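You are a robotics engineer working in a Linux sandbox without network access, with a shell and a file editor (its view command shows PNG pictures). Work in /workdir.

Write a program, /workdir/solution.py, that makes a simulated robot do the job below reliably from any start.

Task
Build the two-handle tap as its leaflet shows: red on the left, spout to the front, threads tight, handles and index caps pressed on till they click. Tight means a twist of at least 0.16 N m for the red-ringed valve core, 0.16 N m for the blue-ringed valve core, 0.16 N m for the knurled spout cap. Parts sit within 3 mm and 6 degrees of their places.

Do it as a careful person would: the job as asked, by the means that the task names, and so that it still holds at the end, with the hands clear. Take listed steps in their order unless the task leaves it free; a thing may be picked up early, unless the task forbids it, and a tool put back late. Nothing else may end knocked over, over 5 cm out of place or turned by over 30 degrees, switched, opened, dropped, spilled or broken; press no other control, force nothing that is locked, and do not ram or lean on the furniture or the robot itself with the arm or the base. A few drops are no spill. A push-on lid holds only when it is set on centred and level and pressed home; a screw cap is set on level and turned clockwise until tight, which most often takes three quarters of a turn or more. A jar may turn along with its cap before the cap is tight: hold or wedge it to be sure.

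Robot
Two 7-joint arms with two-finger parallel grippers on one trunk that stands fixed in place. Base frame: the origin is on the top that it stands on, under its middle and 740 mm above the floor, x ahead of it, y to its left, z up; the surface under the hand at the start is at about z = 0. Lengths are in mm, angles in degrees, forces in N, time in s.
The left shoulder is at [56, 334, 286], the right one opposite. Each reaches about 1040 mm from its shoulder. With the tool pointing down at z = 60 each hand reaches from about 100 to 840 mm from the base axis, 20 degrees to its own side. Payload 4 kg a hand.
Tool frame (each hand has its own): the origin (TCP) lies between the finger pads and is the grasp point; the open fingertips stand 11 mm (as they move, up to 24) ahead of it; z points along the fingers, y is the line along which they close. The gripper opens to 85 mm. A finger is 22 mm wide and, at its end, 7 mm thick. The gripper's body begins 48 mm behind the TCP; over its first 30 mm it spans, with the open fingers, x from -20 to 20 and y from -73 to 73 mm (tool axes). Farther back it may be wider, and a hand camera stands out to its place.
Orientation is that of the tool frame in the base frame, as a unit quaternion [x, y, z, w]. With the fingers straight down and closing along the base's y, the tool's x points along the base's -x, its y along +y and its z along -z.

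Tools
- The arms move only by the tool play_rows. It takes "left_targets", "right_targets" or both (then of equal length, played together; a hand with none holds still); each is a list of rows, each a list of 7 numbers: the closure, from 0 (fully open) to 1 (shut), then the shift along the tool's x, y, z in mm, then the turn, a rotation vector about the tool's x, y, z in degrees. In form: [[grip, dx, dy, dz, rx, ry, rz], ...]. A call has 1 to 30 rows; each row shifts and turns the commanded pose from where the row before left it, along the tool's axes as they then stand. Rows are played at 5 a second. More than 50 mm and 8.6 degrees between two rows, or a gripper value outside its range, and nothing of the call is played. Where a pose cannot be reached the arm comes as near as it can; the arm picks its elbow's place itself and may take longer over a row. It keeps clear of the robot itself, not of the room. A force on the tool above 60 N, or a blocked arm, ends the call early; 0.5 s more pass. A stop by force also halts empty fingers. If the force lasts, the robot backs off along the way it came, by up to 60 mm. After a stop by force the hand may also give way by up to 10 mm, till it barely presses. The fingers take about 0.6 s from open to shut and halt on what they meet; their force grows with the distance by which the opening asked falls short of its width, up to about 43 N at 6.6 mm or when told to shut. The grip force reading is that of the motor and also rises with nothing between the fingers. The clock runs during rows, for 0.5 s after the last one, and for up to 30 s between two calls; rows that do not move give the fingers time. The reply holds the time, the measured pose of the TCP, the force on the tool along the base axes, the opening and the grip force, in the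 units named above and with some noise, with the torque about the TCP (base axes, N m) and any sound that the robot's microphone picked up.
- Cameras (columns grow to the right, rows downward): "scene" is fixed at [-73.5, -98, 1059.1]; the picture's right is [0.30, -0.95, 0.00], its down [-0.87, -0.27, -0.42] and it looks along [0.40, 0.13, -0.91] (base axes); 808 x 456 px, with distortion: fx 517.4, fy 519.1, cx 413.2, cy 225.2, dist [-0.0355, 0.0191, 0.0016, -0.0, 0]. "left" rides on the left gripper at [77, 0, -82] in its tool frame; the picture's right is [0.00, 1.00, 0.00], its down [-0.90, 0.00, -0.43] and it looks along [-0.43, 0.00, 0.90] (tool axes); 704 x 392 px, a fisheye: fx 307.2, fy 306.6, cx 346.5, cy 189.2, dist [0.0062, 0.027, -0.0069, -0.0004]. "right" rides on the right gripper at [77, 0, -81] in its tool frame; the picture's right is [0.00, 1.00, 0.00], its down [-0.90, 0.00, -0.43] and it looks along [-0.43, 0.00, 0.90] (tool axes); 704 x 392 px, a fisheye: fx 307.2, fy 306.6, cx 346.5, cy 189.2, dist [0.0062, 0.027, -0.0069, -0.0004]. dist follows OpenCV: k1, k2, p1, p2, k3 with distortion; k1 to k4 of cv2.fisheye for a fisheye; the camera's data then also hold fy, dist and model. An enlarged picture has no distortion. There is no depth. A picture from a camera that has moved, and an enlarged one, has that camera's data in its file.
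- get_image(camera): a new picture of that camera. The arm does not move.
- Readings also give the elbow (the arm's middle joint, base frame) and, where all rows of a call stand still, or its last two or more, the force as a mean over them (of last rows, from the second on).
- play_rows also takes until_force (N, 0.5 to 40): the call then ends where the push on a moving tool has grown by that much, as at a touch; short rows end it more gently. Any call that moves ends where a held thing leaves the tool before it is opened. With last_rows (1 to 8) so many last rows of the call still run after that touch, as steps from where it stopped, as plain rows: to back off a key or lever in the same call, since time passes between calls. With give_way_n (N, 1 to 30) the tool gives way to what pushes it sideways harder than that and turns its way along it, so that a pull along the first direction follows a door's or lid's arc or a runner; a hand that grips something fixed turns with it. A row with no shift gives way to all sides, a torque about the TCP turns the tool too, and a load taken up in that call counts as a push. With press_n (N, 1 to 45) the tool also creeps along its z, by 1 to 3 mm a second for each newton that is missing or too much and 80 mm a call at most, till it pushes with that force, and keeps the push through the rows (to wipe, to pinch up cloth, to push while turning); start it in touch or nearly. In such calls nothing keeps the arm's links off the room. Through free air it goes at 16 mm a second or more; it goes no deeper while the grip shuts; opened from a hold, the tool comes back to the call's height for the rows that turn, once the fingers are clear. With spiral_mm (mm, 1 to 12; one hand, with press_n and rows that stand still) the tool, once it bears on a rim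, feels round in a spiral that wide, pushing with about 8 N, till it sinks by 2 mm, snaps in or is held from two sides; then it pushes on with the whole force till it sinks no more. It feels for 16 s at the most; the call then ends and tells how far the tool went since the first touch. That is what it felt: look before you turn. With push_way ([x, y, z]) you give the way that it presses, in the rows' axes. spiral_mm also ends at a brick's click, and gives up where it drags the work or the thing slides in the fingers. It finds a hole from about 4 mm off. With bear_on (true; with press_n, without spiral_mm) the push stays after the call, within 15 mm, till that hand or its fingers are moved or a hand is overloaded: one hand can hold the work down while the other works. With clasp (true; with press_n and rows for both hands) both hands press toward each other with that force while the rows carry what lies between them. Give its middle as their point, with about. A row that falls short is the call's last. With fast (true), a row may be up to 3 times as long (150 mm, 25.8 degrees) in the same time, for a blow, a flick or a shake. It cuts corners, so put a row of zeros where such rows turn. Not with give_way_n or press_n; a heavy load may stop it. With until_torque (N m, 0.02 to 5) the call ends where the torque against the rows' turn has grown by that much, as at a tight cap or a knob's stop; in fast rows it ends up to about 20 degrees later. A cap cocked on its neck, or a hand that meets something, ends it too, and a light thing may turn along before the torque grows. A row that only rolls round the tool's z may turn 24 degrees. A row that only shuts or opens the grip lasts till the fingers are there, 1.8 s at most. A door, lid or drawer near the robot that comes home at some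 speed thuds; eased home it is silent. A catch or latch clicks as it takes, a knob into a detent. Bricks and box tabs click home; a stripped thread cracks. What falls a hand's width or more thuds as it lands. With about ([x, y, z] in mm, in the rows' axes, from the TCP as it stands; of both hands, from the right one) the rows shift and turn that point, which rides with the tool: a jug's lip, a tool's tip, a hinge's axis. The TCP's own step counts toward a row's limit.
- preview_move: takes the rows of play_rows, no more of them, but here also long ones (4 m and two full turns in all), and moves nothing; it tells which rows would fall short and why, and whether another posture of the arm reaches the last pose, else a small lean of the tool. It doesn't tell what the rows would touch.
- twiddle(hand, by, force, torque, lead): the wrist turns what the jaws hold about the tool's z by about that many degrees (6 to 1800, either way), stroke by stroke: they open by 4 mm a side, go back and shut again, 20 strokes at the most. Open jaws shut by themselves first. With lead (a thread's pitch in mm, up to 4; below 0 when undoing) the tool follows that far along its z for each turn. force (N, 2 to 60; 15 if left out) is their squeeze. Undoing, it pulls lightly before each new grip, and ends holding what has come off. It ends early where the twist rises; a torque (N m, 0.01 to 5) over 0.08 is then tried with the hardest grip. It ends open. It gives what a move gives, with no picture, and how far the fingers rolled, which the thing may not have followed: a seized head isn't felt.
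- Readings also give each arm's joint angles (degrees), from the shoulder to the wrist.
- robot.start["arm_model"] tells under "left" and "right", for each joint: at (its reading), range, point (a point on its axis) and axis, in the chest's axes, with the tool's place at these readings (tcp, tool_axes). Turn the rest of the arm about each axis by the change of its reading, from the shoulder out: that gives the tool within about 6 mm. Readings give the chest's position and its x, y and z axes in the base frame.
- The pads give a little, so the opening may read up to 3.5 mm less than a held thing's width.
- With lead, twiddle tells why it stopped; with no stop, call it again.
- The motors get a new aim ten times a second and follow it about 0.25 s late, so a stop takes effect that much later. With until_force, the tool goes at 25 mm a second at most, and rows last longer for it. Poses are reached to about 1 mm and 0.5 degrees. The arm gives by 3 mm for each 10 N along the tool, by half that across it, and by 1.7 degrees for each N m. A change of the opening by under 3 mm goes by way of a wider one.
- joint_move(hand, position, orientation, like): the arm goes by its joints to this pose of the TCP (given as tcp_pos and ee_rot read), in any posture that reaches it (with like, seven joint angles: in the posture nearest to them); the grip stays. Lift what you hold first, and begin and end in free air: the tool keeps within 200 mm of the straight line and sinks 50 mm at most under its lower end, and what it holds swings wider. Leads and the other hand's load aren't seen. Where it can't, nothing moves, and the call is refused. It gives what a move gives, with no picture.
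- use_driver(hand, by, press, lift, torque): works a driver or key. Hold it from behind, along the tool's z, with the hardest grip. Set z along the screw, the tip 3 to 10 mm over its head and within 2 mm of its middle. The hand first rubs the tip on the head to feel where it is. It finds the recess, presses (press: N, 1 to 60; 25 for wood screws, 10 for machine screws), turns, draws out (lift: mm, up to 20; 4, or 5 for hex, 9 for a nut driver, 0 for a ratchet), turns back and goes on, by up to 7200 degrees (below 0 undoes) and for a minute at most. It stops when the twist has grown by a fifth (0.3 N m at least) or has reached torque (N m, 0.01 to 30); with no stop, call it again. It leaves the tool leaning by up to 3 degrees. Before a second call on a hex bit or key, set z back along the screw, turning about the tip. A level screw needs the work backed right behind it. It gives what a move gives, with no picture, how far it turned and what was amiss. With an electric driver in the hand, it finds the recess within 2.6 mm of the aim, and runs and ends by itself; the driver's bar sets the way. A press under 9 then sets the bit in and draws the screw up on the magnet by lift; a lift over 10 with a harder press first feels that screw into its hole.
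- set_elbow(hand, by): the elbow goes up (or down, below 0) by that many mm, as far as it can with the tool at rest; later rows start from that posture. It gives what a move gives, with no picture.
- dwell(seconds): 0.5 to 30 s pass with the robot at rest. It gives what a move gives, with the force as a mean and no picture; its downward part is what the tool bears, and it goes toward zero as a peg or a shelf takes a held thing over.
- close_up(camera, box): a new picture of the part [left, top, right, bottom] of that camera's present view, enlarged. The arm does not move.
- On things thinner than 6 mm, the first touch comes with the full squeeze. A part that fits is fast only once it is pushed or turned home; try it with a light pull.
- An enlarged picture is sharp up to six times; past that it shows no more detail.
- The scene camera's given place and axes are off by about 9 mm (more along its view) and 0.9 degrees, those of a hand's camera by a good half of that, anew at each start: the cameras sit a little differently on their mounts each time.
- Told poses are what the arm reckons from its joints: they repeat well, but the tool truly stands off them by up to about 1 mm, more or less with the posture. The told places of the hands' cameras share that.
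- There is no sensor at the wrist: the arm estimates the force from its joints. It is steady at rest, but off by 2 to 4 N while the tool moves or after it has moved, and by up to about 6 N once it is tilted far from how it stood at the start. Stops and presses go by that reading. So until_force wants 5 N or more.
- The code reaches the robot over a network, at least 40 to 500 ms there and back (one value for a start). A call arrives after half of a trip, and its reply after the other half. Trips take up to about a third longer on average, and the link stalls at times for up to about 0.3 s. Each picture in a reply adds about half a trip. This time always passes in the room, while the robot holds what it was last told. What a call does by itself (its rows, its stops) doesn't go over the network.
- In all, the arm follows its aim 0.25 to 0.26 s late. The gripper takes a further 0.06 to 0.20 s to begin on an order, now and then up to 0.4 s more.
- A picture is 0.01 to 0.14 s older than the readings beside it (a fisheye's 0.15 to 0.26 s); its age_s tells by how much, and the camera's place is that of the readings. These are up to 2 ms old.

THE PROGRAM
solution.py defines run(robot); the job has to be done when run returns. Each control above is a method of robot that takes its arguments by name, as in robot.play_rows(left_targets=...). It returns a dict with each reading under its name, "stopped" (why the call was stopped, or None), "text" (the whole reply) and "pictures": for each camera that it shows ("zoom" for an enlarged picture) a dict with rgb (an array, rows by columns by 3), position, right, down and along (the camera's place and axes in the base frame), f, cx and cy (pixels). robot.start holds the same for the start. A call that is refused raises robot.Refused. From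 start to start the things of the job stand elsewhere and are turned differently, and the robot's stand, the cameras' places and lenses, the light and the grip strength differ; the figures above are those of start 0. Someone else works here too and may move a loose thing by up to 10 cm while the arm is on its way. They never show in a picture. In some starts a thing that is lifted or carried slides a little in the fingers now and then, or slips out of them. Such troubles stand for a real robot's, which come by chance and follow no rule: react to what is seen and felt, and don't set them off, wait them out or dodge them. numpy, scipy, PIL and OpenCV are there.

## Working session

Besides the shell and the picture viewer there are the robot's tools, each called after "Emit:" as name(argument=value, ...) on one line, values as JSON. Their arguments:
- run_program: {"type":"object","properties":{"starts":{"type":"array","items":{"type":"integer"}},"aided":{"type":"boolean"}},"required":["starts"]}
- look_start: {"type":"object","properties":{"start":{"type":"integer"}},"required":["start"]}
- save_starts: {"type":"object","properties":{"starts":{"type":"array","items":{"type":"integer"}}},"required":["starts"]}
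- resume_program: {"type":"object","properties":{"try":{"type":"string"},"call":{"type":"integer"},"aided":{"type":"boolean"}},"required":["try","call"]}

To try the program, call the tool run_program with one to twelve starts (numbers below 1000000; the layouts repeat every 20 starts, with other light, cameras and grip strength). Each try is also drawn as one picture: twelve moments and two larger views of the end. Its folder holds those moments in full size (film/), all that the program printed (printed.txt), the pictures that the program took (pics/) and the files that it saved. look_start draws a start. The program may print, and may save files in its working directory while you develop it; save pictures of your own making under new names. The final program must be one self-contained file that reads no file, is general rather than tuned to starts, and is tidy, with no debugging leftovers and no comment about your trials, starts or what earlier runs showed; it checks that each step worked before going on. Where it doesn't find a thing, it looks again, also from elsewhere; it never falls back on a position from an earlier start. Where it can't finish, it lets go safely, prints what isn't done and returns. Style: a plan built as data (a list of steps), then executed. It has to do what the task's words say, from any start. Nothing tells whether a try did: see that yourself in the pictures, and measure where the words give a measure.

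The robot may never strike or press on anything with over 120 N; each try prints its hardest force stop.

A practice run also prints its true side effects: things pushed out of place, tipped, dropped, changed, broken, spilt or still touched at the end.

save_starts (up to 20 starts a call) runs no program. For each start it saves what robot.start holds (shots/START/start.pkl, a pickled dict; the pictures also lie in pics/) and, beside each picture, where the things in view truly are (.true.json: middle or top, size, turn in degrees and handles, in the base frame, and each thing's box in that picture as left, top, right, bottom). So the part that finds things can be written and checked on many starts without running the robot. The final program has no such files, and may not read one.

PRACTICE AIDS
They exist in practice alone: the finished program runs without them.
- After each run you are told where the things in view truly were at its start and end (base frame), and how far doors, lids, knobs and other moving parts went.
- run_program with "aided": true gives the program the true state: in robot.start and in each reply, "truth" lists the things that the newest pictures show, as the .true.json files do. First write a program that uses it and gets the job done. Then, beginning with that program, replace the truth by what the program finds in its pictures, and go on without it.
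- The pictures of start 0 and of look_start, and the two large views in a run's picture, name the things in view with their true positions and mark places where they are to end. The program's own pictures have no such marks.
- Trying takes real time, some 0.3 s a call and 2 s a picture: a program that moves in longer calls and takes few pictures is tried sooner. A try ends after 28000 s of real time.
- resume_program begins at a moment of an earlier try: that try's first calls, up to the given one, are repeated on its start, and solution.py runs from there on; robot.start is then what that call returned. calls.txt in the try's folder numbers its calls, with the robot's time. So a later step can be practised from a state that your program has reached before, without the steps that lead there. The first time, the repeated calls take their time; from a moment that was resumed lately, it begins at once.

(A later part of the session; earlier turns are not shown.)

```bash
cd /workdir && ls && wc -l src/* dev/*.py && cat dev/build.sh
```

```text
dev
old
pics
runs
shots
solution.py
src
start0
Truth finals: seat 44-58, core 58-104 (thread starts at foot 62.7, pitch 1.5, ~1050deg; twiddle 65s/call; text 'stopped: the twist at the wrist rose to the torque asked for'; torque 0.3 no crack), shroud 44-88. Calibration needs TCP xy baseline (else yaw unobservable). Arm hunts +-1mm between calls -> take tool place from picture's camera position.
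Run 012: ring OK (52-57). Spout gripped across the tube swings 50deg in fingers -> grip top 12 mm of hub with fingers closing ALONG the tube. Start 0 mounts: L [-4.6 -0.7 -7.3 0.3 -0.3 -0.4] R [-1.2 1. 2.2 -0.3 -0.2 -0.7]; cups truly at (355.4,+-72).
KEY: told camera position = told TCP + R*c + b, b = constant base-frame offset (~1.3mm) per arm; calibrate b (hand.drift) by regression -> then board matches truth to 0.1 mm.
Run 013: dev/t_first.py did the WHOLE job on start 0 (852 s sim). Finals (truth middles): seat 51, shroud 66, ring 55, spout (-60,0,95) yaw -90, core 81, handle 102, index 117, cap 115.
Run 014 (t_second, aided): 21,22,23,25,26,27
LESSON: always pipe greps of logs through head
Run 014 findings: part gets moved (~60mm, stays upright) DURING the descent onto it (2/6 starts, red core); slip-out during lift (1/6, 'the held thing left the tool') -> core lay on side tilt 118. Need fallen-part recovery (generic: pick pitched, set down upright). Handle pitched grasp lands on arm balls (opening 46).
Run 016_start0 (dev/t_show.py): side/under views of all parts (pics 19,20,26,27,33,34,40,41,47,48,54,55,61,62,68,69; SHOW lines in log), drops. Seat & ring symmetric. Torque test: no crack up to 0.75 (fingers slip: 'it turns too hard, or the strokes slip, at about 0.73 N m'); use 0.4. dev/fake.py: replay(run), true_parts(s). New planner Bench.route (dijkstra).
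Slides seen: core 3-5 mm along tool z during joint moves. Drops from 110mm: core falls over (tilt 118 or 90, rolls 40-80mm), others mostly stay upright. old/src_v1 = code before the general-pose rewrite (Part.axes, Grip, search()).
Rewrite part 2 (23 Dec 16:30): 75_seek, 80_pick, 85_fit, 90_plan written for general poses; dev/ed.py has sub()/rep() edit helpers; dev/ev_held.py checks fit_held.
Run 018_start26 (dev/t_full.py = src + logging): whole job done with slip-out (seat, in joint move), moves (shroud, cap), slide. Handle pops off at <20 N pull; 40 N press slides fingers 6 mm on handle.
    82 src/10_head.py
   197 src/20_shapes.py
    69 src/30_view.py
   143 src/35_edges.py
    27 src/36_calib.py
   206 src/40_find.py
    60 src/50_kin.py
    98 src/55_clear.py
   201 src/60_hand.py
   139 src/70_bench.py
   187 src/75_seek.py
   218 src/80_pick.py
   200 src/85_fit.py
    46 src/90_plan.py
    40 dev/base0.py
     6 dev/ed.py
    16 dev/ev_close.py
    23 dev/ev_held.py
    29 dev/ev_parts.py
    23 dev/ev_station.py
    19 dev/ev_stock.py
    36 dev/fake.py
    26 dev/geo1.py
    24 dev/geo2.py
  1873 dev/lib.py
    50 dev/log.py
    13 dev/mont.py
    40 dev/prof.py
    33 dev/sets.py
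    20 dev/st.py
    43 dev/t_first.py
    42 dev/t_full.py
    46 dev/t_geo.py
    83 dev/t_second.py
    71 dev/t_show.py
    11 dev/t_survey.py
    20 dev/util.py
  4460 total
#!/bin/bash
# build.sh [dev script]  -> solution.py ; always dev/lib.py
cd /workdir; cat src/*.py > dev/lib.py
if [ "$1" = "lib" ]; then exit 0; fi
cat src/*.py $@ > solution.py
```

```bash
cd /workdir && cat src/10_head.py src/20_shapes.py src/30_view.py
```

```text
"""Builds the two-handle tap of the leaflet with a two-armed robot.

Lengths are in mm, angles in degrees, places in the base frame.
"""
import re
from contextlib import suppress
from dataclasses import dataclass, replace
from itertools import product

import cv2
import numpy as np
from scipy import ndimage
from scipy.optimize import least_squares
from scipy.sparse.csgraph import dijkstra
from scipy.spatial.transform import Rotation

UP = np.array([0.0, 0.0, 1.0])
UPRIGHT = np.eye(3)


class Trouble(Exception):
    """A step did not go as it should."""


# ---------------------------------------------------------------- geometry

def unit(v):
    v = np.asarray(v, float)
    return v / np.maximum(np.linalg.norm(v, axis=-1, keepdims=True), 1e-9)


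def turn(axis, angle):
    """Rotation matrices about 'x', 'y' or 'z' for an angle or an array of angles."""
    a = np.radians(np.asarray(angle, float))
    i = "xyz".index(axis)
    j, k = (i + 1) % 3, (i + 2) % 3
    m = np.zeros(a.shape + (3, 3))
    m[..., i, i] = 1
    m[..., j, j] = m[..., k, k] = np.cos(a)
    m[..., k, j], m[..., j, k] = np.sin(a), -np.sin(a)
    return m


def spin(vector):
    """The rotation matrix of a rotation vector."""
    return Rotation.from_rotvec(vector, degrees=True).as_matrix()


def heading(angle):
    return turn("z", angle)[..., 0]


def bearing(v):
    v = np.asarray(v, float)
    return np.degrees(np.arctan2(v[..., 1], v[..., 0]))


def wrap(angle, period=360.0):
    return (angle + period / 2) % period - period / 2


def angle_between(a, b):
    return float(np.degrees(np.arccos(np.clip(unit(a) @ unit(b), -1, 1))))


def at(xy, z):
    return np.array([xy[0], xy[1], z], float)


def apart(a, b):
    """The distance of two places seen from above."""
    return float(np.hypot(a[0] - b[0], a[1] - b[1]))


def hand_axes(yaw, pitch=0.0, roll=0.0):
    """Tool axes with the fingers down and the camera toward the bearing yaw.

    A pitch above 0 leans the wrist toward the camera's side.
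    """
    return turn("z", yaw) @ turn("y", pitch) @ turn("x", np.asarray(roll) + 180.0)


# ---------------------------------------------------------------- the kit

@dataclass(frozen=True, eq=False)
class Shape:
    """A turned part: outline, sharp rims and bore as (radius, height).

    limbs are balls (x, y, z, radius) that make up its tube or its arms.
    """
    outline: tuple
    rims: tuple
    bore: tuple = ((-1, 0),)
    limbs: tuple = ()

    @property
    def height(self):
        return self.outline[-1][1]

    @property
    def radius(self):
        return max(r for r, _ in self.outline)

    def contains(self, points):
        radius, z = np.hypot(points[..., 0], points[..., 1]), points[..., 2]
        outer, inner = (np.interp(z, *np.array(line).T[::-1]) for line in (self.outline, self.bore))
        inside = ((radius < outer - 0.15) & (radius > inner + 0.15)
                  & (z > 0.15) & (z < self.height - 0.15))
        for *centre, r in self.limbs:
            inside |= ((points - centre) ** 2).sum(axis=-1) < (r - 0.15) ** 2
        return inside

    def depth(self, axes):
        """How far the part reaches below its foot when it has these axes."""
        up = axes[2]
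        return max([r * np.hypot(*up[:2]) - z * up[2] for r, z in self.outline]
                   + [r - up @ centre for *centre, r in self.limbs])


def tube(line, radius):
    """Balls along a line of (x, z) points."""
    line = np.array(line, float)
    along = np.append(0, np.cumsum(np.linalg.norm(np.diff(line, axis=0), axis=1)))
    return tuple((np.interp(s, along, line[:, 0]), 0, np.interp(s, along, line[:, 1]), radius)
                 for s in np.arange(0, along[-1], 5))


SPOUT_TUBE = ((19, 20), (25, 20.7), (33, 22.8), (41, 27), (51.6, 37.6), (62.3, 50.8), (68, 57.8),
              (73.8, 63), (84.7, 67.4), (95.4, 67.3), (107, 64.3), (118.3, 56.2), (124, 42), (124, 16))

SEAT = Shape(((9.3, 0), (10.8, 1.4), (10.8, 12.6), (9.3, 14)),
             ((4.6, 0), (10.8, 1.4), (10.8, 5.8), (10.8, 8.2), (10.8, 12.6), (4.6, 14)), ((4.6, 0),))
CORE = Shape(((9.8, 0), (10.8, 1.2), (10.8, 12), (15.3, 12.4), (15.3, 22.5), (13.7, 24.3), (8, 24.4),
              (8, 31.8), (4, 32), (4, 44.6), (3, 45.6)),
             ((9.8, 0), (15.3, 12.4), (13.7, 24.3), (8, 31.8), (3, 45.6)))
SHROUD = Shape(((21, 0), (22, 1), (22, 4), (20, 7), (20, 37.8), (15.8, 44)),
               ((17, 1.2), (22, 1), (20, 37.8), (15.8, 44), (8.9, 44)),
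               ((18.2, 0), (17, 1.2), (17, 34), (8.9, 35)))
RING = Shape(((16.2, 0), (17, 0.8), (17, 4.2), (16.2, 5)), ((17, 0.8), (17, 4.2), (10.5, 4.2)),
             ((11.3, 0), (10.5, 0.8), (10.5, 4.2), (11.3, 5)))
HUB = Shape(((16.8, 0), (16.8, 47.5), (16.3, 48)), ((11, 0), (16.8, 0), (16.8, 47.5), (10.6, 48)),
            ((10.6, 0),), tube(SPOUT_TUBE, 8.4) + ((124, 0, 11, 11),))
CAP = Shape(((15.4, 0), (16.6, 1.3), (16.4, 14), (10.9, 19.7)),
            ((7.3, 0), (16.6, 1.3), (16.4, 14), (10.9, 19.7)), ((7.3, 0), (6.3, 1), (6.3, 11), (-1, 12)))
HANDLE = Shape(((11.5, 0), (11.5, 22.8), (10.5, 24)),
               ((5.4, 0), (11.7, 0.6), (11.5, 6), (10.5, 24), (8.3, 24), (7.4, 23)),
               ((5.4, 0), (4.2, 1.2), (4.2, 17), (7.3, 17.1), (7.3, 23), (8.5, 24)),
               tuple((*out * heading(a)[:2], 14, r) for a in range(0, 360, 90)
                     for out, r in ((13, 4.1), (15.5, 4.1), (18, 4.1), (20.5, 4.1), (24.5, 5.4))))
INDEX = Shape(((6.2, 0), (7, 0.8), (7, 6), (10, 6.1), (10, 14), (7, 17)),
              ((7, 0.8), (10, 6.2), (10, 14), (7, 17)))
CUP = Shape(((16, 44), (16, 69), (15, 70)), ((11.5, 68.5), (13, 70), (15, 70), (16, 69)),
            ((11.5, 68.5), (13, 70)))
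POST = Shape(((17, 44), (17, 52), (10, 52.1), (10, 103), (8.5, 104.5), (6, 104.6), (6, 113),
              (4.7, 114.5)), ((17, 52), (10, 103), (4.7, 114.5)))

HOT, MIDDLE, COLD = 72.0, 0.0, -72.0     # stations along the tap's body
LABEL_OUT, BOARD_TOP, DECK_TOP = 40.0, 25.0, 44.0
REST_TOP = 7.0


@dataclass(frozen=True)
class Grip:
    """A way to hold a part, with width between the pads.

    They bear on it at a height over its foot and at a distance (out) from its axis, and the
    fingertips come down to tips over its foot. turns are the hand's yaws from the part's own,
    spares tell how much wider the fingers may come down, and lean how far the hand may lean.
    """
    width: float
    height: float
    tips: float
    turns: tuple = tuple(range(0, 360, 15))
    spares: tuple = (18, 9)
    out: float = 0.0
    lean: float = 60.0


@dataclass(frozen=True, eq=False)
class Kind:
    """A kind of part. It is fitted with the first of its grips.

    bands tell how it looks from above: (tint, height, inner radius, outer radius, the share that
    is enough). falls are the ways in which it can lie, as turns about its own axes; from a tilt
    of up to steady it drops back onto its foot. stuff is the tint that shows however it lies.
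    """
    name: str
    shape: Shape
    grips: tuple
    bands: tuple
    falls: tuple
    steady: float
    tint: str = "plain"
    stuff: str = "pale"


def coloured_kinds(tint):
    between_arms = (45, 135, 225, 315)
    return (
        Kind(f"{tint}-ringed valve core", CORE, (Grip(30.5, 18, 13),),
             ((tint, 24, 9, 12.5, 0.7), ("brass", 33, 0, 6, 0.7), ("wood", 0, 27, 33, 0.4)),
             (("y", 68), ("y", 90), ("y", 118)), 16, tint, "brass"),
        Kind(f"{tint}-ringed cross handle", HANDLE,
             (Grip(31.5, 14, 4, between_arms, lean=15),
              *(Grip(46, 14, 1, between_arms, out=out) for out in (-17.5, 17.5))),
             ((tint, 16, 14.5, 18.5, 0.25), ("plain", 24, 0, 10, 0.7),
              ("not " + tint, 24, 0, 8, 0.95), ("wood", 0, 36, 42, 0.4)),
             (("y", 180),), 75, tint, tint),
        Kind(f"{tint} index cap", INDEX, (Grip(20, 12, 7.5),),
             ((tint, 15, 0, 4, 0.9), (tint, 14, 4, 8.5, 0.9), ("not " + tint, 11, 13, 17, 0.9),
              ("wood", 0, 18, 24, 0.4)),
             (("y", 60), ("y", 90), ("y", 180)), 16, tint, tint))


VALVE_SEAT = Kind("valve seat", SEAT, (Grip(21.6, 8, 5),),
                  (("white", 14, 6, 9, 0.9), ("not white", 14, 0, 3, 0.8),
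                   ("not pale", 9, 14, 18, 0.75), ("wood", 0, 18, 24, 0.4)),
                  (("y", 90),), 30)
CHROME_SHROUD = Kind("chrome shroud", SHROUD, (Grip(40, 24, 14),),
                     (("pale", 44, 10.5, 15, 0.85), ("plain", 41, 16.5, 19, 0.7),
                      ("dark", 44, 0, 7, 0.8), ("wood", 0, 34, 40, 0.4)),
                     (("y", 93), ("y", 180)), 20)
SLIDE_RING = Kind("slide ring", RING,
                  (Grip(34, 2.5, -2, (-36, -18, 0, 18, 36, 144, 162, 180, 198, 216)),),
                  (("white", 12, 12, 15.5, 0.9), ("not pale", 12, 0, 8, 0.9),
                   ("not pale", 10, 19.5, 23, 0.9), ("wood", 0, 40, 46, 0.4)),
                  (), 45)
SPOUT = Kind("swivel spout", HUB, (Grip(34, 44, 34.5, (90, 270), (9,)),),
             (("pale", 48, 12, 15.5, 0.85), ("not white", 48, 0, 7, 0.6),
              ("not pale", 48, 20, 24, 0.65), ("wood", 0, 32, 38, 0.3)),
             (("x", 92), ("x", -92)), 8)
SPOUT_CAP = Kind("knurled spout cap", CAP, (Grip(32.6, 8, 2.5),),
                 (("pale", 20, 0, 4, 0.9), ("pale", 20, 4, 9, 0.9), ("plain", 18, 10.5, 14.5, 0.75),
                  ("not pale", 12, 19, 23, 0.8), ("wood", 0, 25, 31, 0.4)),
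                 (("y", 90), ("y", 180)), 35)
RED_CORE, RED_HANDLE, RED_INDEX = coloured_kinds("red")
BLUE_CORE, BLUE_HANDLE, BLUE_INDEX = coloured_kinds("blue")


@dataclass(eq=False)
class Part:
    """A part where it is. Its z is its axis, its x runs along its tube, an arm or its rest."""
    kind: Kind
    foot: np.ndarray
    axes: np.ndarray
    score: float = 1.0

    @property
    def yaw(self):
        return bearing(self.axes[:, 0])

    @property
    def tilt(self):
        return angle_between(self.axes[:, 2], UP)

    @property
    def upright(self):
        return self.tilt < 5

    @property
    def middle(self):
        return self.foot + self.axes[:, 2] * self.kind.shape.height / 2


@dataclass
class Board:
    """The tap's body; yaw is the bearing of its back."""
    middle: np.ndarray
    yaw: float

    def place(self, station, z=0.0):
        return self.middle + station * heading(self.yaw + 90) + z * UP

    def ground(self, place):
        """The height of the table, the board or the deck under a place."""
        x, y, _ = np.abs((place - self.middle) @ turn("z", self.yaw))
        return DECK_TOP if x < 31 and y < 103 else BOARD_TOP if x < 51 and y < 126 else 0.0


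# ---------------------------------------------------------------- pictures

class View:
    """A picture with its camera.

    mount corrects the camera's told place and axes in its own frame, drift in the base frame.
    """

    def __init__(self, picture, mount=None, drift=0.0):
        self.picture = picture
        self.rgb = np.ascontiguousarray(picture["rgb"])
        self.size = np.array(self.rgb.shape[1::-1])
        self.focal = np.array([picture["f"], picture.get("fy", picture["f"])], float)
        self.middle = np.array([picture["cx"], picture["cy"]], float)
        self.model = picture.get("model")
        self.dist = np.asarray(picture.get("dist", ()), float)
        told = np.array([picture["right"], picture["down"], picture["along"]], float).T
        told = Rotation.from_matrix(told).as_matrix()
        mount = np.zeros(6) if mount is None else mount
        self.origin = np.asarray(picture["position"], float) + told @ mount[:3] - drift
        self.axes = told @ spin(mount[3:])

    def project(self, points):
        """Pixels of points; those that the lens does not take in lie far outside."""
        v = (np.asarray(points, float) - self.origin) @ self.axes
        across = np.maximum(np.hypot(v[..., 0], v[..., 1]), 1e-9)
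        off_axis = np.arctan2(across, v[..., 2])
        if self.model == "fisheye":
            bent = off_axis * np.polyval([*self.dist[::-1], 1], off_axis ** 2)
            xy = v[..., :2] * (bent / across)[..., None]
        else:
            xy = v[..., :2] / np.maximum(v[..., 2:], 1e-3)
            if self.dist.size:
                k1, k2, p1, p2, k3 = self.dist
                x, y = np.clip(xy[..., 0], -2, 2), np.clip(xy[..., 1], -2, 2)
                rr = x * x + y * y
                grow = 1 + rr * (k1 + rr * (k2 + rr * k3))
                xy = np.stack([x * grow + 2 * p1 * x * y + p2 * (rr + 2 * x * x),
                               y * grow + 2 * p2 * x * y + p1 * (rr + 2 * y * y)], -1)
        return np.where((off_axis < 1.08)[..., None], xy * self.focal + self.middle, -1e4)

    def rays(self, pixels):
        """Unit directions of pixels."""
        xy = (np.asarray(pixels, float) - self.middle) / self.focal
        if self.dist.size:
            undo = cv2.fisheye.undistortPoints if self.model == "fisheye" else cv2.undistortPoints
            xy = undo(xy.reshape(-1, 1, 2), np.eye(3), self.dist).reshape(xy.shape)
        return unit(np.concatenate([xy, np.ones_like(xy[..., :1])], -1) @ self.axes.T)

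    def on_level(self, pixels, z):
        """Where the rays of pixels meet the height z."""
        d = self.rays(pixels)
        return self.origin + d * ((z - self.origin[2]) / np.minimum(d[..., 2:], -1e-3))

    def shows(self, points, margin=0):
        uv = self.project(points)
        return np.all((uv >= margin) & (uv <= self.size - 1 - margin), axis=-1)

    def scale(self, point):
        """Pixels for each mm at a point."""
        side = unit(np.cross(np.asarray(point) - self.origin, self.axes[:, 1]))
        return float(np.linalg.norm(self.project(point + side) - self.project(point)))


def sample(image, pixels):
    """The image at pixels given as an array (rows, columns, 2)."""
    return cv2.remap(image, np.asarray(pixels, np.float32), None, cv2.INTER_LINEAR)
```

```bash
cd /workdir && cat src/35_edges.py src/36_calib.py src/40_find.py
```

```text
# ---------------------------------------------------------------- fitting shapes to edges

def model_edges(shape, eye):
    """Points and tangents on a shape's rims, flanks and limbs as seen from an eye in its frame."""
    ring = heading(np.arange(0, 360, 5))
    pieces = [(ring * r + UP * z, np.cross(UP, ring)) for r, z in shape.rims]
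    away = np.hypot(*eye[:2])
    for (r, bottom), (_, top) in zip(shape.outline, shape.outline[1:]):
        if top - bottom > 6.5 and away > r + 0.3 * abs(eye[2]):
            line = np.outer(np.arange(bottom + 1, top, 1.5), UP)
            for side in np.degrees(np.arccos(r / away)) * np.array([-1, 1]):
                pieces.append((line + r * heading(bearing(eye) + side), UP + 0 * line))
    for (*centre, r), following in zip(shape.limbs, shape.limbs[1:] + shape.limbs[:1]):
        sight, onward = unit(eye - centre), np.subtract(following[:3], centre)
        across = unit(np.cross(sight, onward))
        is_end = np.linalg.norm(onward) > 12
        spokes = ring[::3 if is_end else 36] @ [across, np.cross(sight, across), sight]
        pieces.append((centre + r * spokes, np.cross(sight, spokes)))
    return [np.vstack(column) for column in zip(*pieces)]


def shown_edges(view, shape, foot, axes, hidden):
    """The shape's edge points that show in a view, with their pixels and normals there."""
    eye = (view.origin - foot) @ axes
    points, tangents = model_edges(shape, eye)
    way = points + unit(eye - points) * (0.25 * np.arange(17) ** 2)[:, None, None]
    keep = ~shape.contains(way).any(axis=0) & view.shows(foot + points @ axes.T, 3)
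    if hidden:
        keep &= ~hidden(foot + way @ axes.T).any(axis=0)
    places = foot + points[keep] @ axes.T
    pixels = view.project(places)
    along = unit(view.project(places + 0.1 * tangents[keep] @ axes.T) - pixels)
    return points[keep], pixels, along[:, ::-1] * [1, -1]


def edge_field(view, shrink):
    """The doubled direction of the edges in a shrunk view; its length is 1 at a clear edge."""
    small = cv2.resize(view.rgb, None, fx=shrink, fy=shrink, interpolation=cv2.INTER_AREA)
    small = cv2.GaussianBlur(small.astype(np.float32), (0, 0), 0.7)
    gx, gy = (cv2.Sobel(small, -1, dx, 1 - dx, scale=0.125) for dx in (1, 0))
    doubled = np.stack([gx * gx - gy * gy, 2 * gx * gy], -1).sum(axis=2)
    return doubled / ((gx * gx + gy * gy).sum(axis=2, keepdims=True) + 100)


def spread_over(reach, step, *directions):
    """Shifts by up to reach along each of some directions."""
    line = step * np.arange(-round(reach / step), round(reach / step) + 1)
    return np.array(list(product(line, repeat=len(directions)))) @ np.array(directions, float)


def search(views, shape, poses, shifts, hidden=None, detail=2.5):
    """For each pose (foot, axes), the shift that matches the edges best; the best pose first."""
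    shrinks = [min(1.0, detail / max(view.scale(poses[0][0]), 1)) for view in views]
    fields = [edge_field(view, shrink) for view, shrink in zip(views, shrinks)]
    found = []
    for foot, axes in poses:
        scores, count = np.zeros(len(shifts)), 50
        for view, shrink, field in zip(views, shrinks, fields):
            points, pixels, normals = shown_edges(view, shape, foot, axes, hidden)
            if len(points):
                centre = foot + axes @ points.mean(axis=0)
                moves = view.project(centre + shifts) - view.project(centre)
                seen = sample(field, np.float32(moves * shrink)[:, None]
                              + np.float32((pixels + 0.5) * shrink - 0.5))
                doubled = np.float32(heading(2 * bearing(normals))[:, :2])
                scores += seen.reshape(len(shifts), -1) @ doubled.ravel()
                count += len(points)
        found.append((scores.max() / count, foot + shifts[scores.argmax()], axes))
    return [pose[1:] for pose in sorted(found, key=lambda pose: -pose[0])]


def trace_edges(view, shape, foot, axes, window, hidden):
    """The sharpest edge within window (mm) of each edge point, and how many points were sought."""
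    points, pixels, normals = shown_edges(view, shape, foot, axes, hidden)
    if not len(points):
        return points, pixels, normals, 0
    half = max(2.0, window * view.scale(foot + axes @ points.mean(axis=0)))
    steps = np.arange(-np.ceil(half) - 2, np.ceil(half) + 2.1, 0.5)
    lines = sample(view.rgb, pixels[:, None] + normals[:, None] * steps[:, None]).astype(float)
    slope = np.linalg.norm(ndimage.gaussian_filter1d(lines, 2.0, axis=1, order=1), axis=2) * 2
    peaks = (slope == ndimage.maximum_filter1d(slope, 3, axis=1)) & (np.abs(steps) <= half)
    best = (np.sqrt(slope) * peaks * np.exp(-0.7 * (steps / half) ** 2)).argmax(axis=1)
    rows = np.arange(len(best))
    before, peak, after = (slope[rows, best + k] for k in (-1, 0, 1))
    shift = steps[best] + 0.25 * (after - before) / np.maximum(2 * peak - before - after, 1e-6)
    keep = peaks[rows, best] & (peak > 4)
    return points[keep], (pixels + normals * shift[:, None])[keep], normals[keep], len(points)


@dataclass
class Fit:
    """A shape's pose, and the share of its edges that was found there."""
    foot: np.ndarray
    axes: np.ndarray
    quality: float


def refine(views, shape, pose, spreads, hidden=None, start=0.0):
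    """Fits the numbers of pose(numbers) -> (foot, axes), which may stray from 0 by spreads."""
    def misses(numbers):
        foot, axes = pose(numbers)
        return np.concatenate([((view.project(foot + points @ axes.T) - pixels) * normals).sum(axis=1)
                               for view, (points, pixels, normals, _) in zip(views, traces)])

    numbers = start + np.zeros(len(spreads))
    for window in (1.2, 0.7, 0.4):
        traces = [trace_edges(view, shape, *pose(numbers), window, hidden) for view in views]
        if len(misses(numbers)) < 20:
            return Fit(*pose(numbers), 0.0)
        numbers = least_squares(lambda n: np.append(misses(n), n / spreads), numbers,
                                loss="soft_l1", f_scale=0.4, max_nfev=15).x
    foot, axes = pose(numbers)
    near = np.abs(misses(numbers)) < max(0.8, 0.25 * views[0].scale(foot))
    return Fit(foot, axes, near.sum() / sum(trace[3] for trace in traces))


def fit_resting(views, shape, foot, axes, reach, hidden=None):
    """Finds a shape that rests as in this pose, within reach of it and perhaps turned a little."""
    shifts = spread_over(reach, 0.7, *np.eye(3)[:2])
    foot, axes = search(views, shape, [(foot, axes)], shifts, hidden)[0]
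    return refine(views, shape, lambda n: (foot + at(n, 0), turn("z", n[2]) @ axes), (10, 10, 10),
                  hidden)


def fit_held(view, shape, foot, axes, pivot, tool, hidden):
    """Finds a shape between the pads, where it may have slid, or leant over about pivot."""
    def shifted(n):
        lean = spin(n[3] * tool[:, 1])
        return pivot + tool @ n[:3] + lean @ (foot - pivot), lean @ axes

    sight = unit((pivot - view.origin) @ tool * [1, 0, 1])
    across = spread_over(12, 0.4, tool @ np.cross(sight, (0, 1, 0)))
    starts = [np.zeros(4)]
    for leans, step in (((0,), 1.5), ((-24, -16, -8, 8, 16, 24), 4)):
        poses = [shifted(np.append(depth, lean))
                 for depth in spread_over(12, step, sight) for lean in leans]
        place, turned = search([view], shape, poses, across, hidden, 3.5)[0]
        lean = Rotation.from_matrix(turned @ axes.T).as_rotvec(degrees=True) @ tool[:, 1]
        starts.append(np.append((place - shifted(np.array([0, 0, 0, lean]))[0]) @ tool, lean))
    fits = [refine([view], shape, shifted, (0.4, 0.5, 0.7, 0.7), hidden, start) for start in starts]
    return max(fits, key=lambda fit: fit.quality + 0.08 * (fit is fits[0]))


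def solve_mount(pictures, mount, board, reach):
    """The camera's mount and the tap's body that together explain pictures of the body.

    Also gives how far (mm) the cups and the post were seen from their places at the worst.
    """
    sights = []
    for picture, (shape, station) in product(pictures, ((CUP, HOT), (POST, MIDDLE), (CUP, COLD))):
        view = View(picture, mount)
        fit = fit_resting([view], shape, board.place(station), UPRIGHT, reach)
        if fit.quality > 0.3:
            z = np.mean(shape.rims, axis=0)[1]
            sights.append((picture, station, z, view.project(fit.foot + z * UP)))
    if len(sights) < 2 * len(pictures):
        raise Trouble("the cups and the post do not show clearly")

    def misses(numbers):
        body = Board(at(numbers[6:8], 0), numbers[8])
        return np.concatenate([
            (View(picture, numbers[:6]).on_level(pixel, z) - body.place(station))[:2]
            for picture, station, z, pixel in sights])

    numbers = least_squares(
        lambda n: np.append(misses(n), n[:6] / [25, 25, 25, 2.5, 2.5, 2.5]),
        [*mount, *board.middle[:2], board.yaw], loss="soft_l1", f_scale=0.3, max_nfev=30).x
    return numbers[:6], Board(at(numbers[6:8], 0), numbers[8]), np.abs(misses(numbers)).max()


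# ---------------------------------------------------------------- finding things by colour

def ramp(value, zero, one):
    return np.clip((value - zero) / (one - zero), 0, 1)


def tints(view):
    """Soft masks of the colours in a view, judged against the table's wood in it."""
    r, g, b = cv2.split(np.log(cv2.GaussianBlur(view.rgb.astype(np.float32), (0, 0), 0.7) + 8))
    woody = ((r - g > 0.03) & (r - g < 0.3) & (g - b > 0.15) & (g - b < 0.6)
             & (g - b > r - g) & (g > 4.5))
    if woody.sum() < 100:
        raise Trouble("the table does not show in the picture")
    redness = r - g - np.median((r - g)[woody]) + 0.13
    wood_yellow = np.median((g - b)[woody])
    yellowness = g - b - (0.3 * wood_yellow - 0.04)
    light = np.exp(g - np.median(g[woody]))
    warmth = yellowness / (0.7 * wood_yellow + 0.04)
    plain = ramp(warmth, 0.62, 0.42) * ramp(yellowness, -0.3, -0.2) * ramp(redness, 0.25, 0.15)
    masks = {
        "plain": plain,
        "pale": plain * ramp(light, 0.35, 0.55),
        "white": plain * ramp(light, 0.95, 1.1),
        "dark": ramp(light, 0.7, 0.5),
        "sharp": ramp(cv2.morphologyEx(b, cv2.MORPH_GRADIENT, np.ones((3, 3))), 0.12, 0.24),
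        "wood": (ramp(warmth, 0.42, 0.62) * ramp(yellowness, 0.65, 0.5)
                 * ramp(redness, 0.33, 0.25) * ramp(light, 0.3, 0.45)),
        "brown": (ramp(redness, 0.2, 0.28) * ramp(redness, 0.75, 0.6)
                  * ramp(yellowness - redness, 0.2, 0.1) * ramp(light, 0.9, 0.75)),
        "brass": ramp(yellowness, 0.42, 0.6) * ramp(redness - yellowness, 0.1, -0.1),
        "red": ramp(redness, 0.45, 0.7) * ramp(redness - yellowness, 0.1, 0.35),
        "blue": ramp(redness + yellowness, -0.25, -0.55),
    }
    masks.update({"not " + name: 1 - mask for name, mask in masks.items()})
    return {name: mask.astype(np.float32) for name, mask in masks.items()}


class TableMap:
    """A grid over the table on which views are laid flat."""

    def __init__(self, low, high, step):
        self.step = step
        self.x, self.y = (np.arange(low[k], high[k], step) for k in (0, 1))
        self.xy = np.stack(np.meshgrid(self.x, self.y, indexing="ij"), -1)

    def flatten(self, view, mask, z):
        """The mask of an enlarged view at the height z."""
        cells = np.float32([(0, 0), (100, 0), (100, 100), (0, 100)])
        places = view.on_level(cells + view.size / 2, z)[:, :2]
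        grid = np.float32((places - self.xy[0, 0]) / self.step)[:, ::-1]
        warp = cv2.getPerspectiveTransform(np.float32(cells + view.size / 2), grid.copy())
        return cv2.warpPerspective(mask, warp, (len(self.y), len(self.x)))

    def band_share(self, flat, inner, outer):
        offsets = np.arange(-np.ceil(outer / self.step), np.ceil(outer / self.step) + 1) * self.step
        radius = np.hypot(*np.meshgrid(offsets, offsets))
        kernel = ((radius >= inner) & (radius <= outer)).astype(np.float32)
        return cv2.filter2D(flat, -1, kernel / kernel.sum(), borderType=cv2.BORDER_CONSTANT)


def around(view, mask, foot, marks):
    """The mask at marks (radius, height) about a foot, for each whole degree of bearing."""
    marks = np.array(marks, float)
    points = foot + heading(np.arange(360))[:, None] * marks[:, :1] + UP * marks[:, 1:]
    return sample(mask, view.project(points))


def folded_bearing(values, fold):
    """The bearing of a pattern that repeats fold times in a turn, and how clear it is."""
    wave = (values.mean(axis=1) * np.exp(1j * fold * np.radians(np.arange(360)))).sum()
    return np.degrees(np.angle(wave)) / fold, abs(wave) / (values.mean(axis=1).sum() + 1e-6)


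def tube_bearing(view, masks, foot):
    """The bearing of the spout's tube over the table, and how much of the tube shows."""
    arch = SPOUT_TUBE[3:11]
    along = around(view, masks["plain"], foot, arch)
    best = np.zeros(360)
    for k, (radius, _) in enumerate(arch):
        half = int(np.degrees(7 / radius))
        line = ndimage.uniform_filter1d(along[:, k], 2 * half + 1, mode="wrap")
        best += line - (np.roll(line, 2 * half + 2) + np.roll(line, -2 * half - 2)) / 2
    return float(best.argmax()), best.max() / len(arch)


def describe(view, masks, kind, place):
    """An upright part at a place, turned as a view shows and scored by its tube, arms or rest."""
    foot, yaw, score = at(place, 0), 0.0, 1.0
    if kind is SPOUT:
        yaw, share = tube_bearing(view, masks, foot)
        score = ramp(share, 0.2, 0.45)
    elif kind.shape is HANDLE:
        bands = around(view, masks[kind.tint], foot, ((15.5, 16), (16.5, 16), (17.5, 16)))
        yaw, clear = folded_bearing(bands, 4)
        score = ramp(clear, 0.15, 0.45)
    elif kind is SLIDE_RING:
        rest = around(view, masks["brown"], foot, ((24, 2), (26, 2)))
        yaw, _ = folded_bearing(rest, 2)
        foot[2], score = (REST_TOP, 1.0) if rest.mean() > 0.25 else (0.0, 0.7)
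    return Part(kind, foot, turn("z", yaw), float(score))


def band_peaks(view, masks, bands):
    """The places in an enlarged view that have these bands of tints round them, with scores."""
    corners = view.on_level(np.array(list(product((0, 1), (0, 1)))) * view.size, 20)[:, :2]
    table = TableMap(np.maximum(corners.min(0), -800), np.minimum(corners.max(0), 800), 1.25)
    score = 1
    for tint, z, inner, outer, enough in bands:
        share = table.band_share(table.flatten(view, masks[tint], z), inner, outer)
        score = score * (0.95 * ramp(share, 0.35 * enough, enough) + 0.05 * share)
    for i, j in np.argwhere((score == ndimage.maximum_filter(score, 21)) & (score > 0.25))[:300]:
        near = np.s_[max(i - 4, 0):i + 5, max(j - 4, 0):j + 5]
        weight = np.maximum(score[near] - 0.7 * score[i, j], 0)[..., None]
        yield (table.xy[near] * weight).sum(axis=(0, 1)) / weight.sum(), float(score[i, j])


def spot_parts(view, kinds):
    """Everything in an enlarged view that looks like an upright part of these kinds."""
    masks, found = tints(view), []
    for kind in kinds:
        for place, score in band_peaks(view, masks, kind.bands):
            found.append(describe(view, masks, kind, place))
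            found[-1].score *= score
    return [part for part in found if part.score > 0.25]


def spot_lumps(view, kind, board):
    """Everything in an enlarged view that may be a part of this kind, however it lies."""
    masks, found = tints(view), []
    size = np.hypot(kind.shape.radius, kind.shape.height / 2) + 8 * (kind.shape is HANDLE)
    for ground, beneath in ((0.0, "wood"), (BOARD_TOP, "brown"), (DECK_TOP, "plain")):
        bands = [(kind.stuff, ground + 12, 0, 0.7 * size, 0.3)]
        if kind.shape is HANDLE:
            bands = [(kind.stuff, ground + 14, 13, 20, 0.15), ("plain", ground + 20, 0, 11, 0.6)]
        bands += [("sharp", ground + 10, 0, size + 2, 0.1),
                  ("not " + kind.stuff, ground + 10, size + 2, size + 9, 0.9),
                  (beneath, ground, size + 2, size + 9, 0.3 if ground else 0.65)]
        found += [Part(kind, at(place, ground), UPRIGHT, score - 0.1 * bool(ground))
                  for place, score in band_peaks(view, masks, bands)
                  if board.ground(at(place, 0)) == ground]
    return found


def spot_board(view):
    """The tap's body by its brass, its bright deck and its labels; and how well it matches."""
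    masks = {name: cv2.GaussianBlur(mask, (0, 0), 1.0) for name, mask in tints(view).items()}
    marks = {
        "brass": [(0, 0, 60), (0, 0, 85), (0, 0, 110)]
        + [(x, s + y, 69) for s in (HOT, COLD) for x, y in ((14, 0), (-14, 0), (0, 14), (0, -14))],
        "plain": [(x, y, 43) for x in (-20, 20) for y in (-40, 40)],
        "brown": [(0, 116, BOARD_TOP), (0, -116, BOARD_TOP), (43, 0, BOARD_TOP), (-43, 0, BOARD_TOP)],
        "red": [(-LABEL_OUT - 3, HOT + y, BOARD_TOP) for y in (-21, 21)],
        "blue": [(-LABEL_OUT - 3, COLD + y, BOARD_TOP) for y in (-22, 22)],
    }
    pixels = np.argwhere(masks["brass"] > 0.5)[:, ::-1]
    middles = np.unique(np.round(view.on_level(pixels, 85)[:, :2] / 3), axis=0)[:8000] * 3
    best = (0.0, None)
    for yaw in range(-180, 180, 2) if len(middles) else ():
        score = 1
        for tint, points in marks.items():
            points = np.pad(middles, ((0, 0), (0, 1)))[:, None] + np.array(points) @ turn("z", yaw).T
            share = sample(masks[tint], view.project(points)).mean(axis=1)
            score = score * (share ** 3 if tint == "brass" else 0.2 + 0.8 * share)
        if score.max() > best[0]:
            best = (float(score.max()), Board(at(middles[score.argmax()], 0), float(yaw)))
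    return best


@dataclass
class Room:
    """The table's corners (walls stand at its back and left) and the leaflet's lower edge."""
    low: np.ndarray
    high: np.ndarray
    leaflet: np.ndarray
    leaflet_yaw: float


def spot_room(views):
    """Measures the table and the leaflet in enlarged views that together cover the table."""
    table = TableMap((-250, -800), (950, 800), 2.0)
    wood = paper = seen = 0
    for view in views:
        masks = tints(view)
        wood = np.maximum(wood, table.flatten(view, masks["wood"], 0))
        paper = paper + table.flatten(view, masks["pale"], 2)
        seen = seen + table.flatten(view, np.ones_like(masks["wood"]), 2)
    paper = paper / np.maximum(seen, 1)
    patches, _ = ndimage.label(ndimage.binary_opening(wood > 0.5, np.ones((7, 7))))
    top = patches == 1 + np.bincount(patches.ravel(), minlength=2)[1:].argmax()
    xs, ys = table.x[top.sum(axis=1) > 40], table.y[top.sum(axis=0) > 60]
    if not len(xs) or not len(ys):
        raise Trouble("the table was not found")
    offsets = np.stack(np.meshgrid(np.arange(-100, 101, 2.0), np.arange(-230, 231, 2.0),
                                   indexing="ij"), -1)
    best = (-np.inf, None, 0)
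    for yaw in range(-20, 21):
        depth, side = np.moveaxis(offsets @ turn("z", yaw)[:2, :2], -1, 0)
        sheet = (depth >= 0) & (depth < 8) & (abs(side) < 210)
        border = (depth > -8) & (depth < 8) & (abs(side) < 222) & ~sheet
        score = (cv2.filter2D(paper - wood, -1, np.float32(sheet) - np.float32(border))
                 * (table.x[:, None] > 200) * (table.x[:, None] < xs[-1] - 100))
        if score.max() > best[0]:
            best = (score.max(), table.xy.reshape(-1, 2)[score.argmax()], yaw)
    return Room(np.array([xs[0], ys[0]]), np.array([xs[-1], ys[-1]]), at(best[1], 0), best[2])
```

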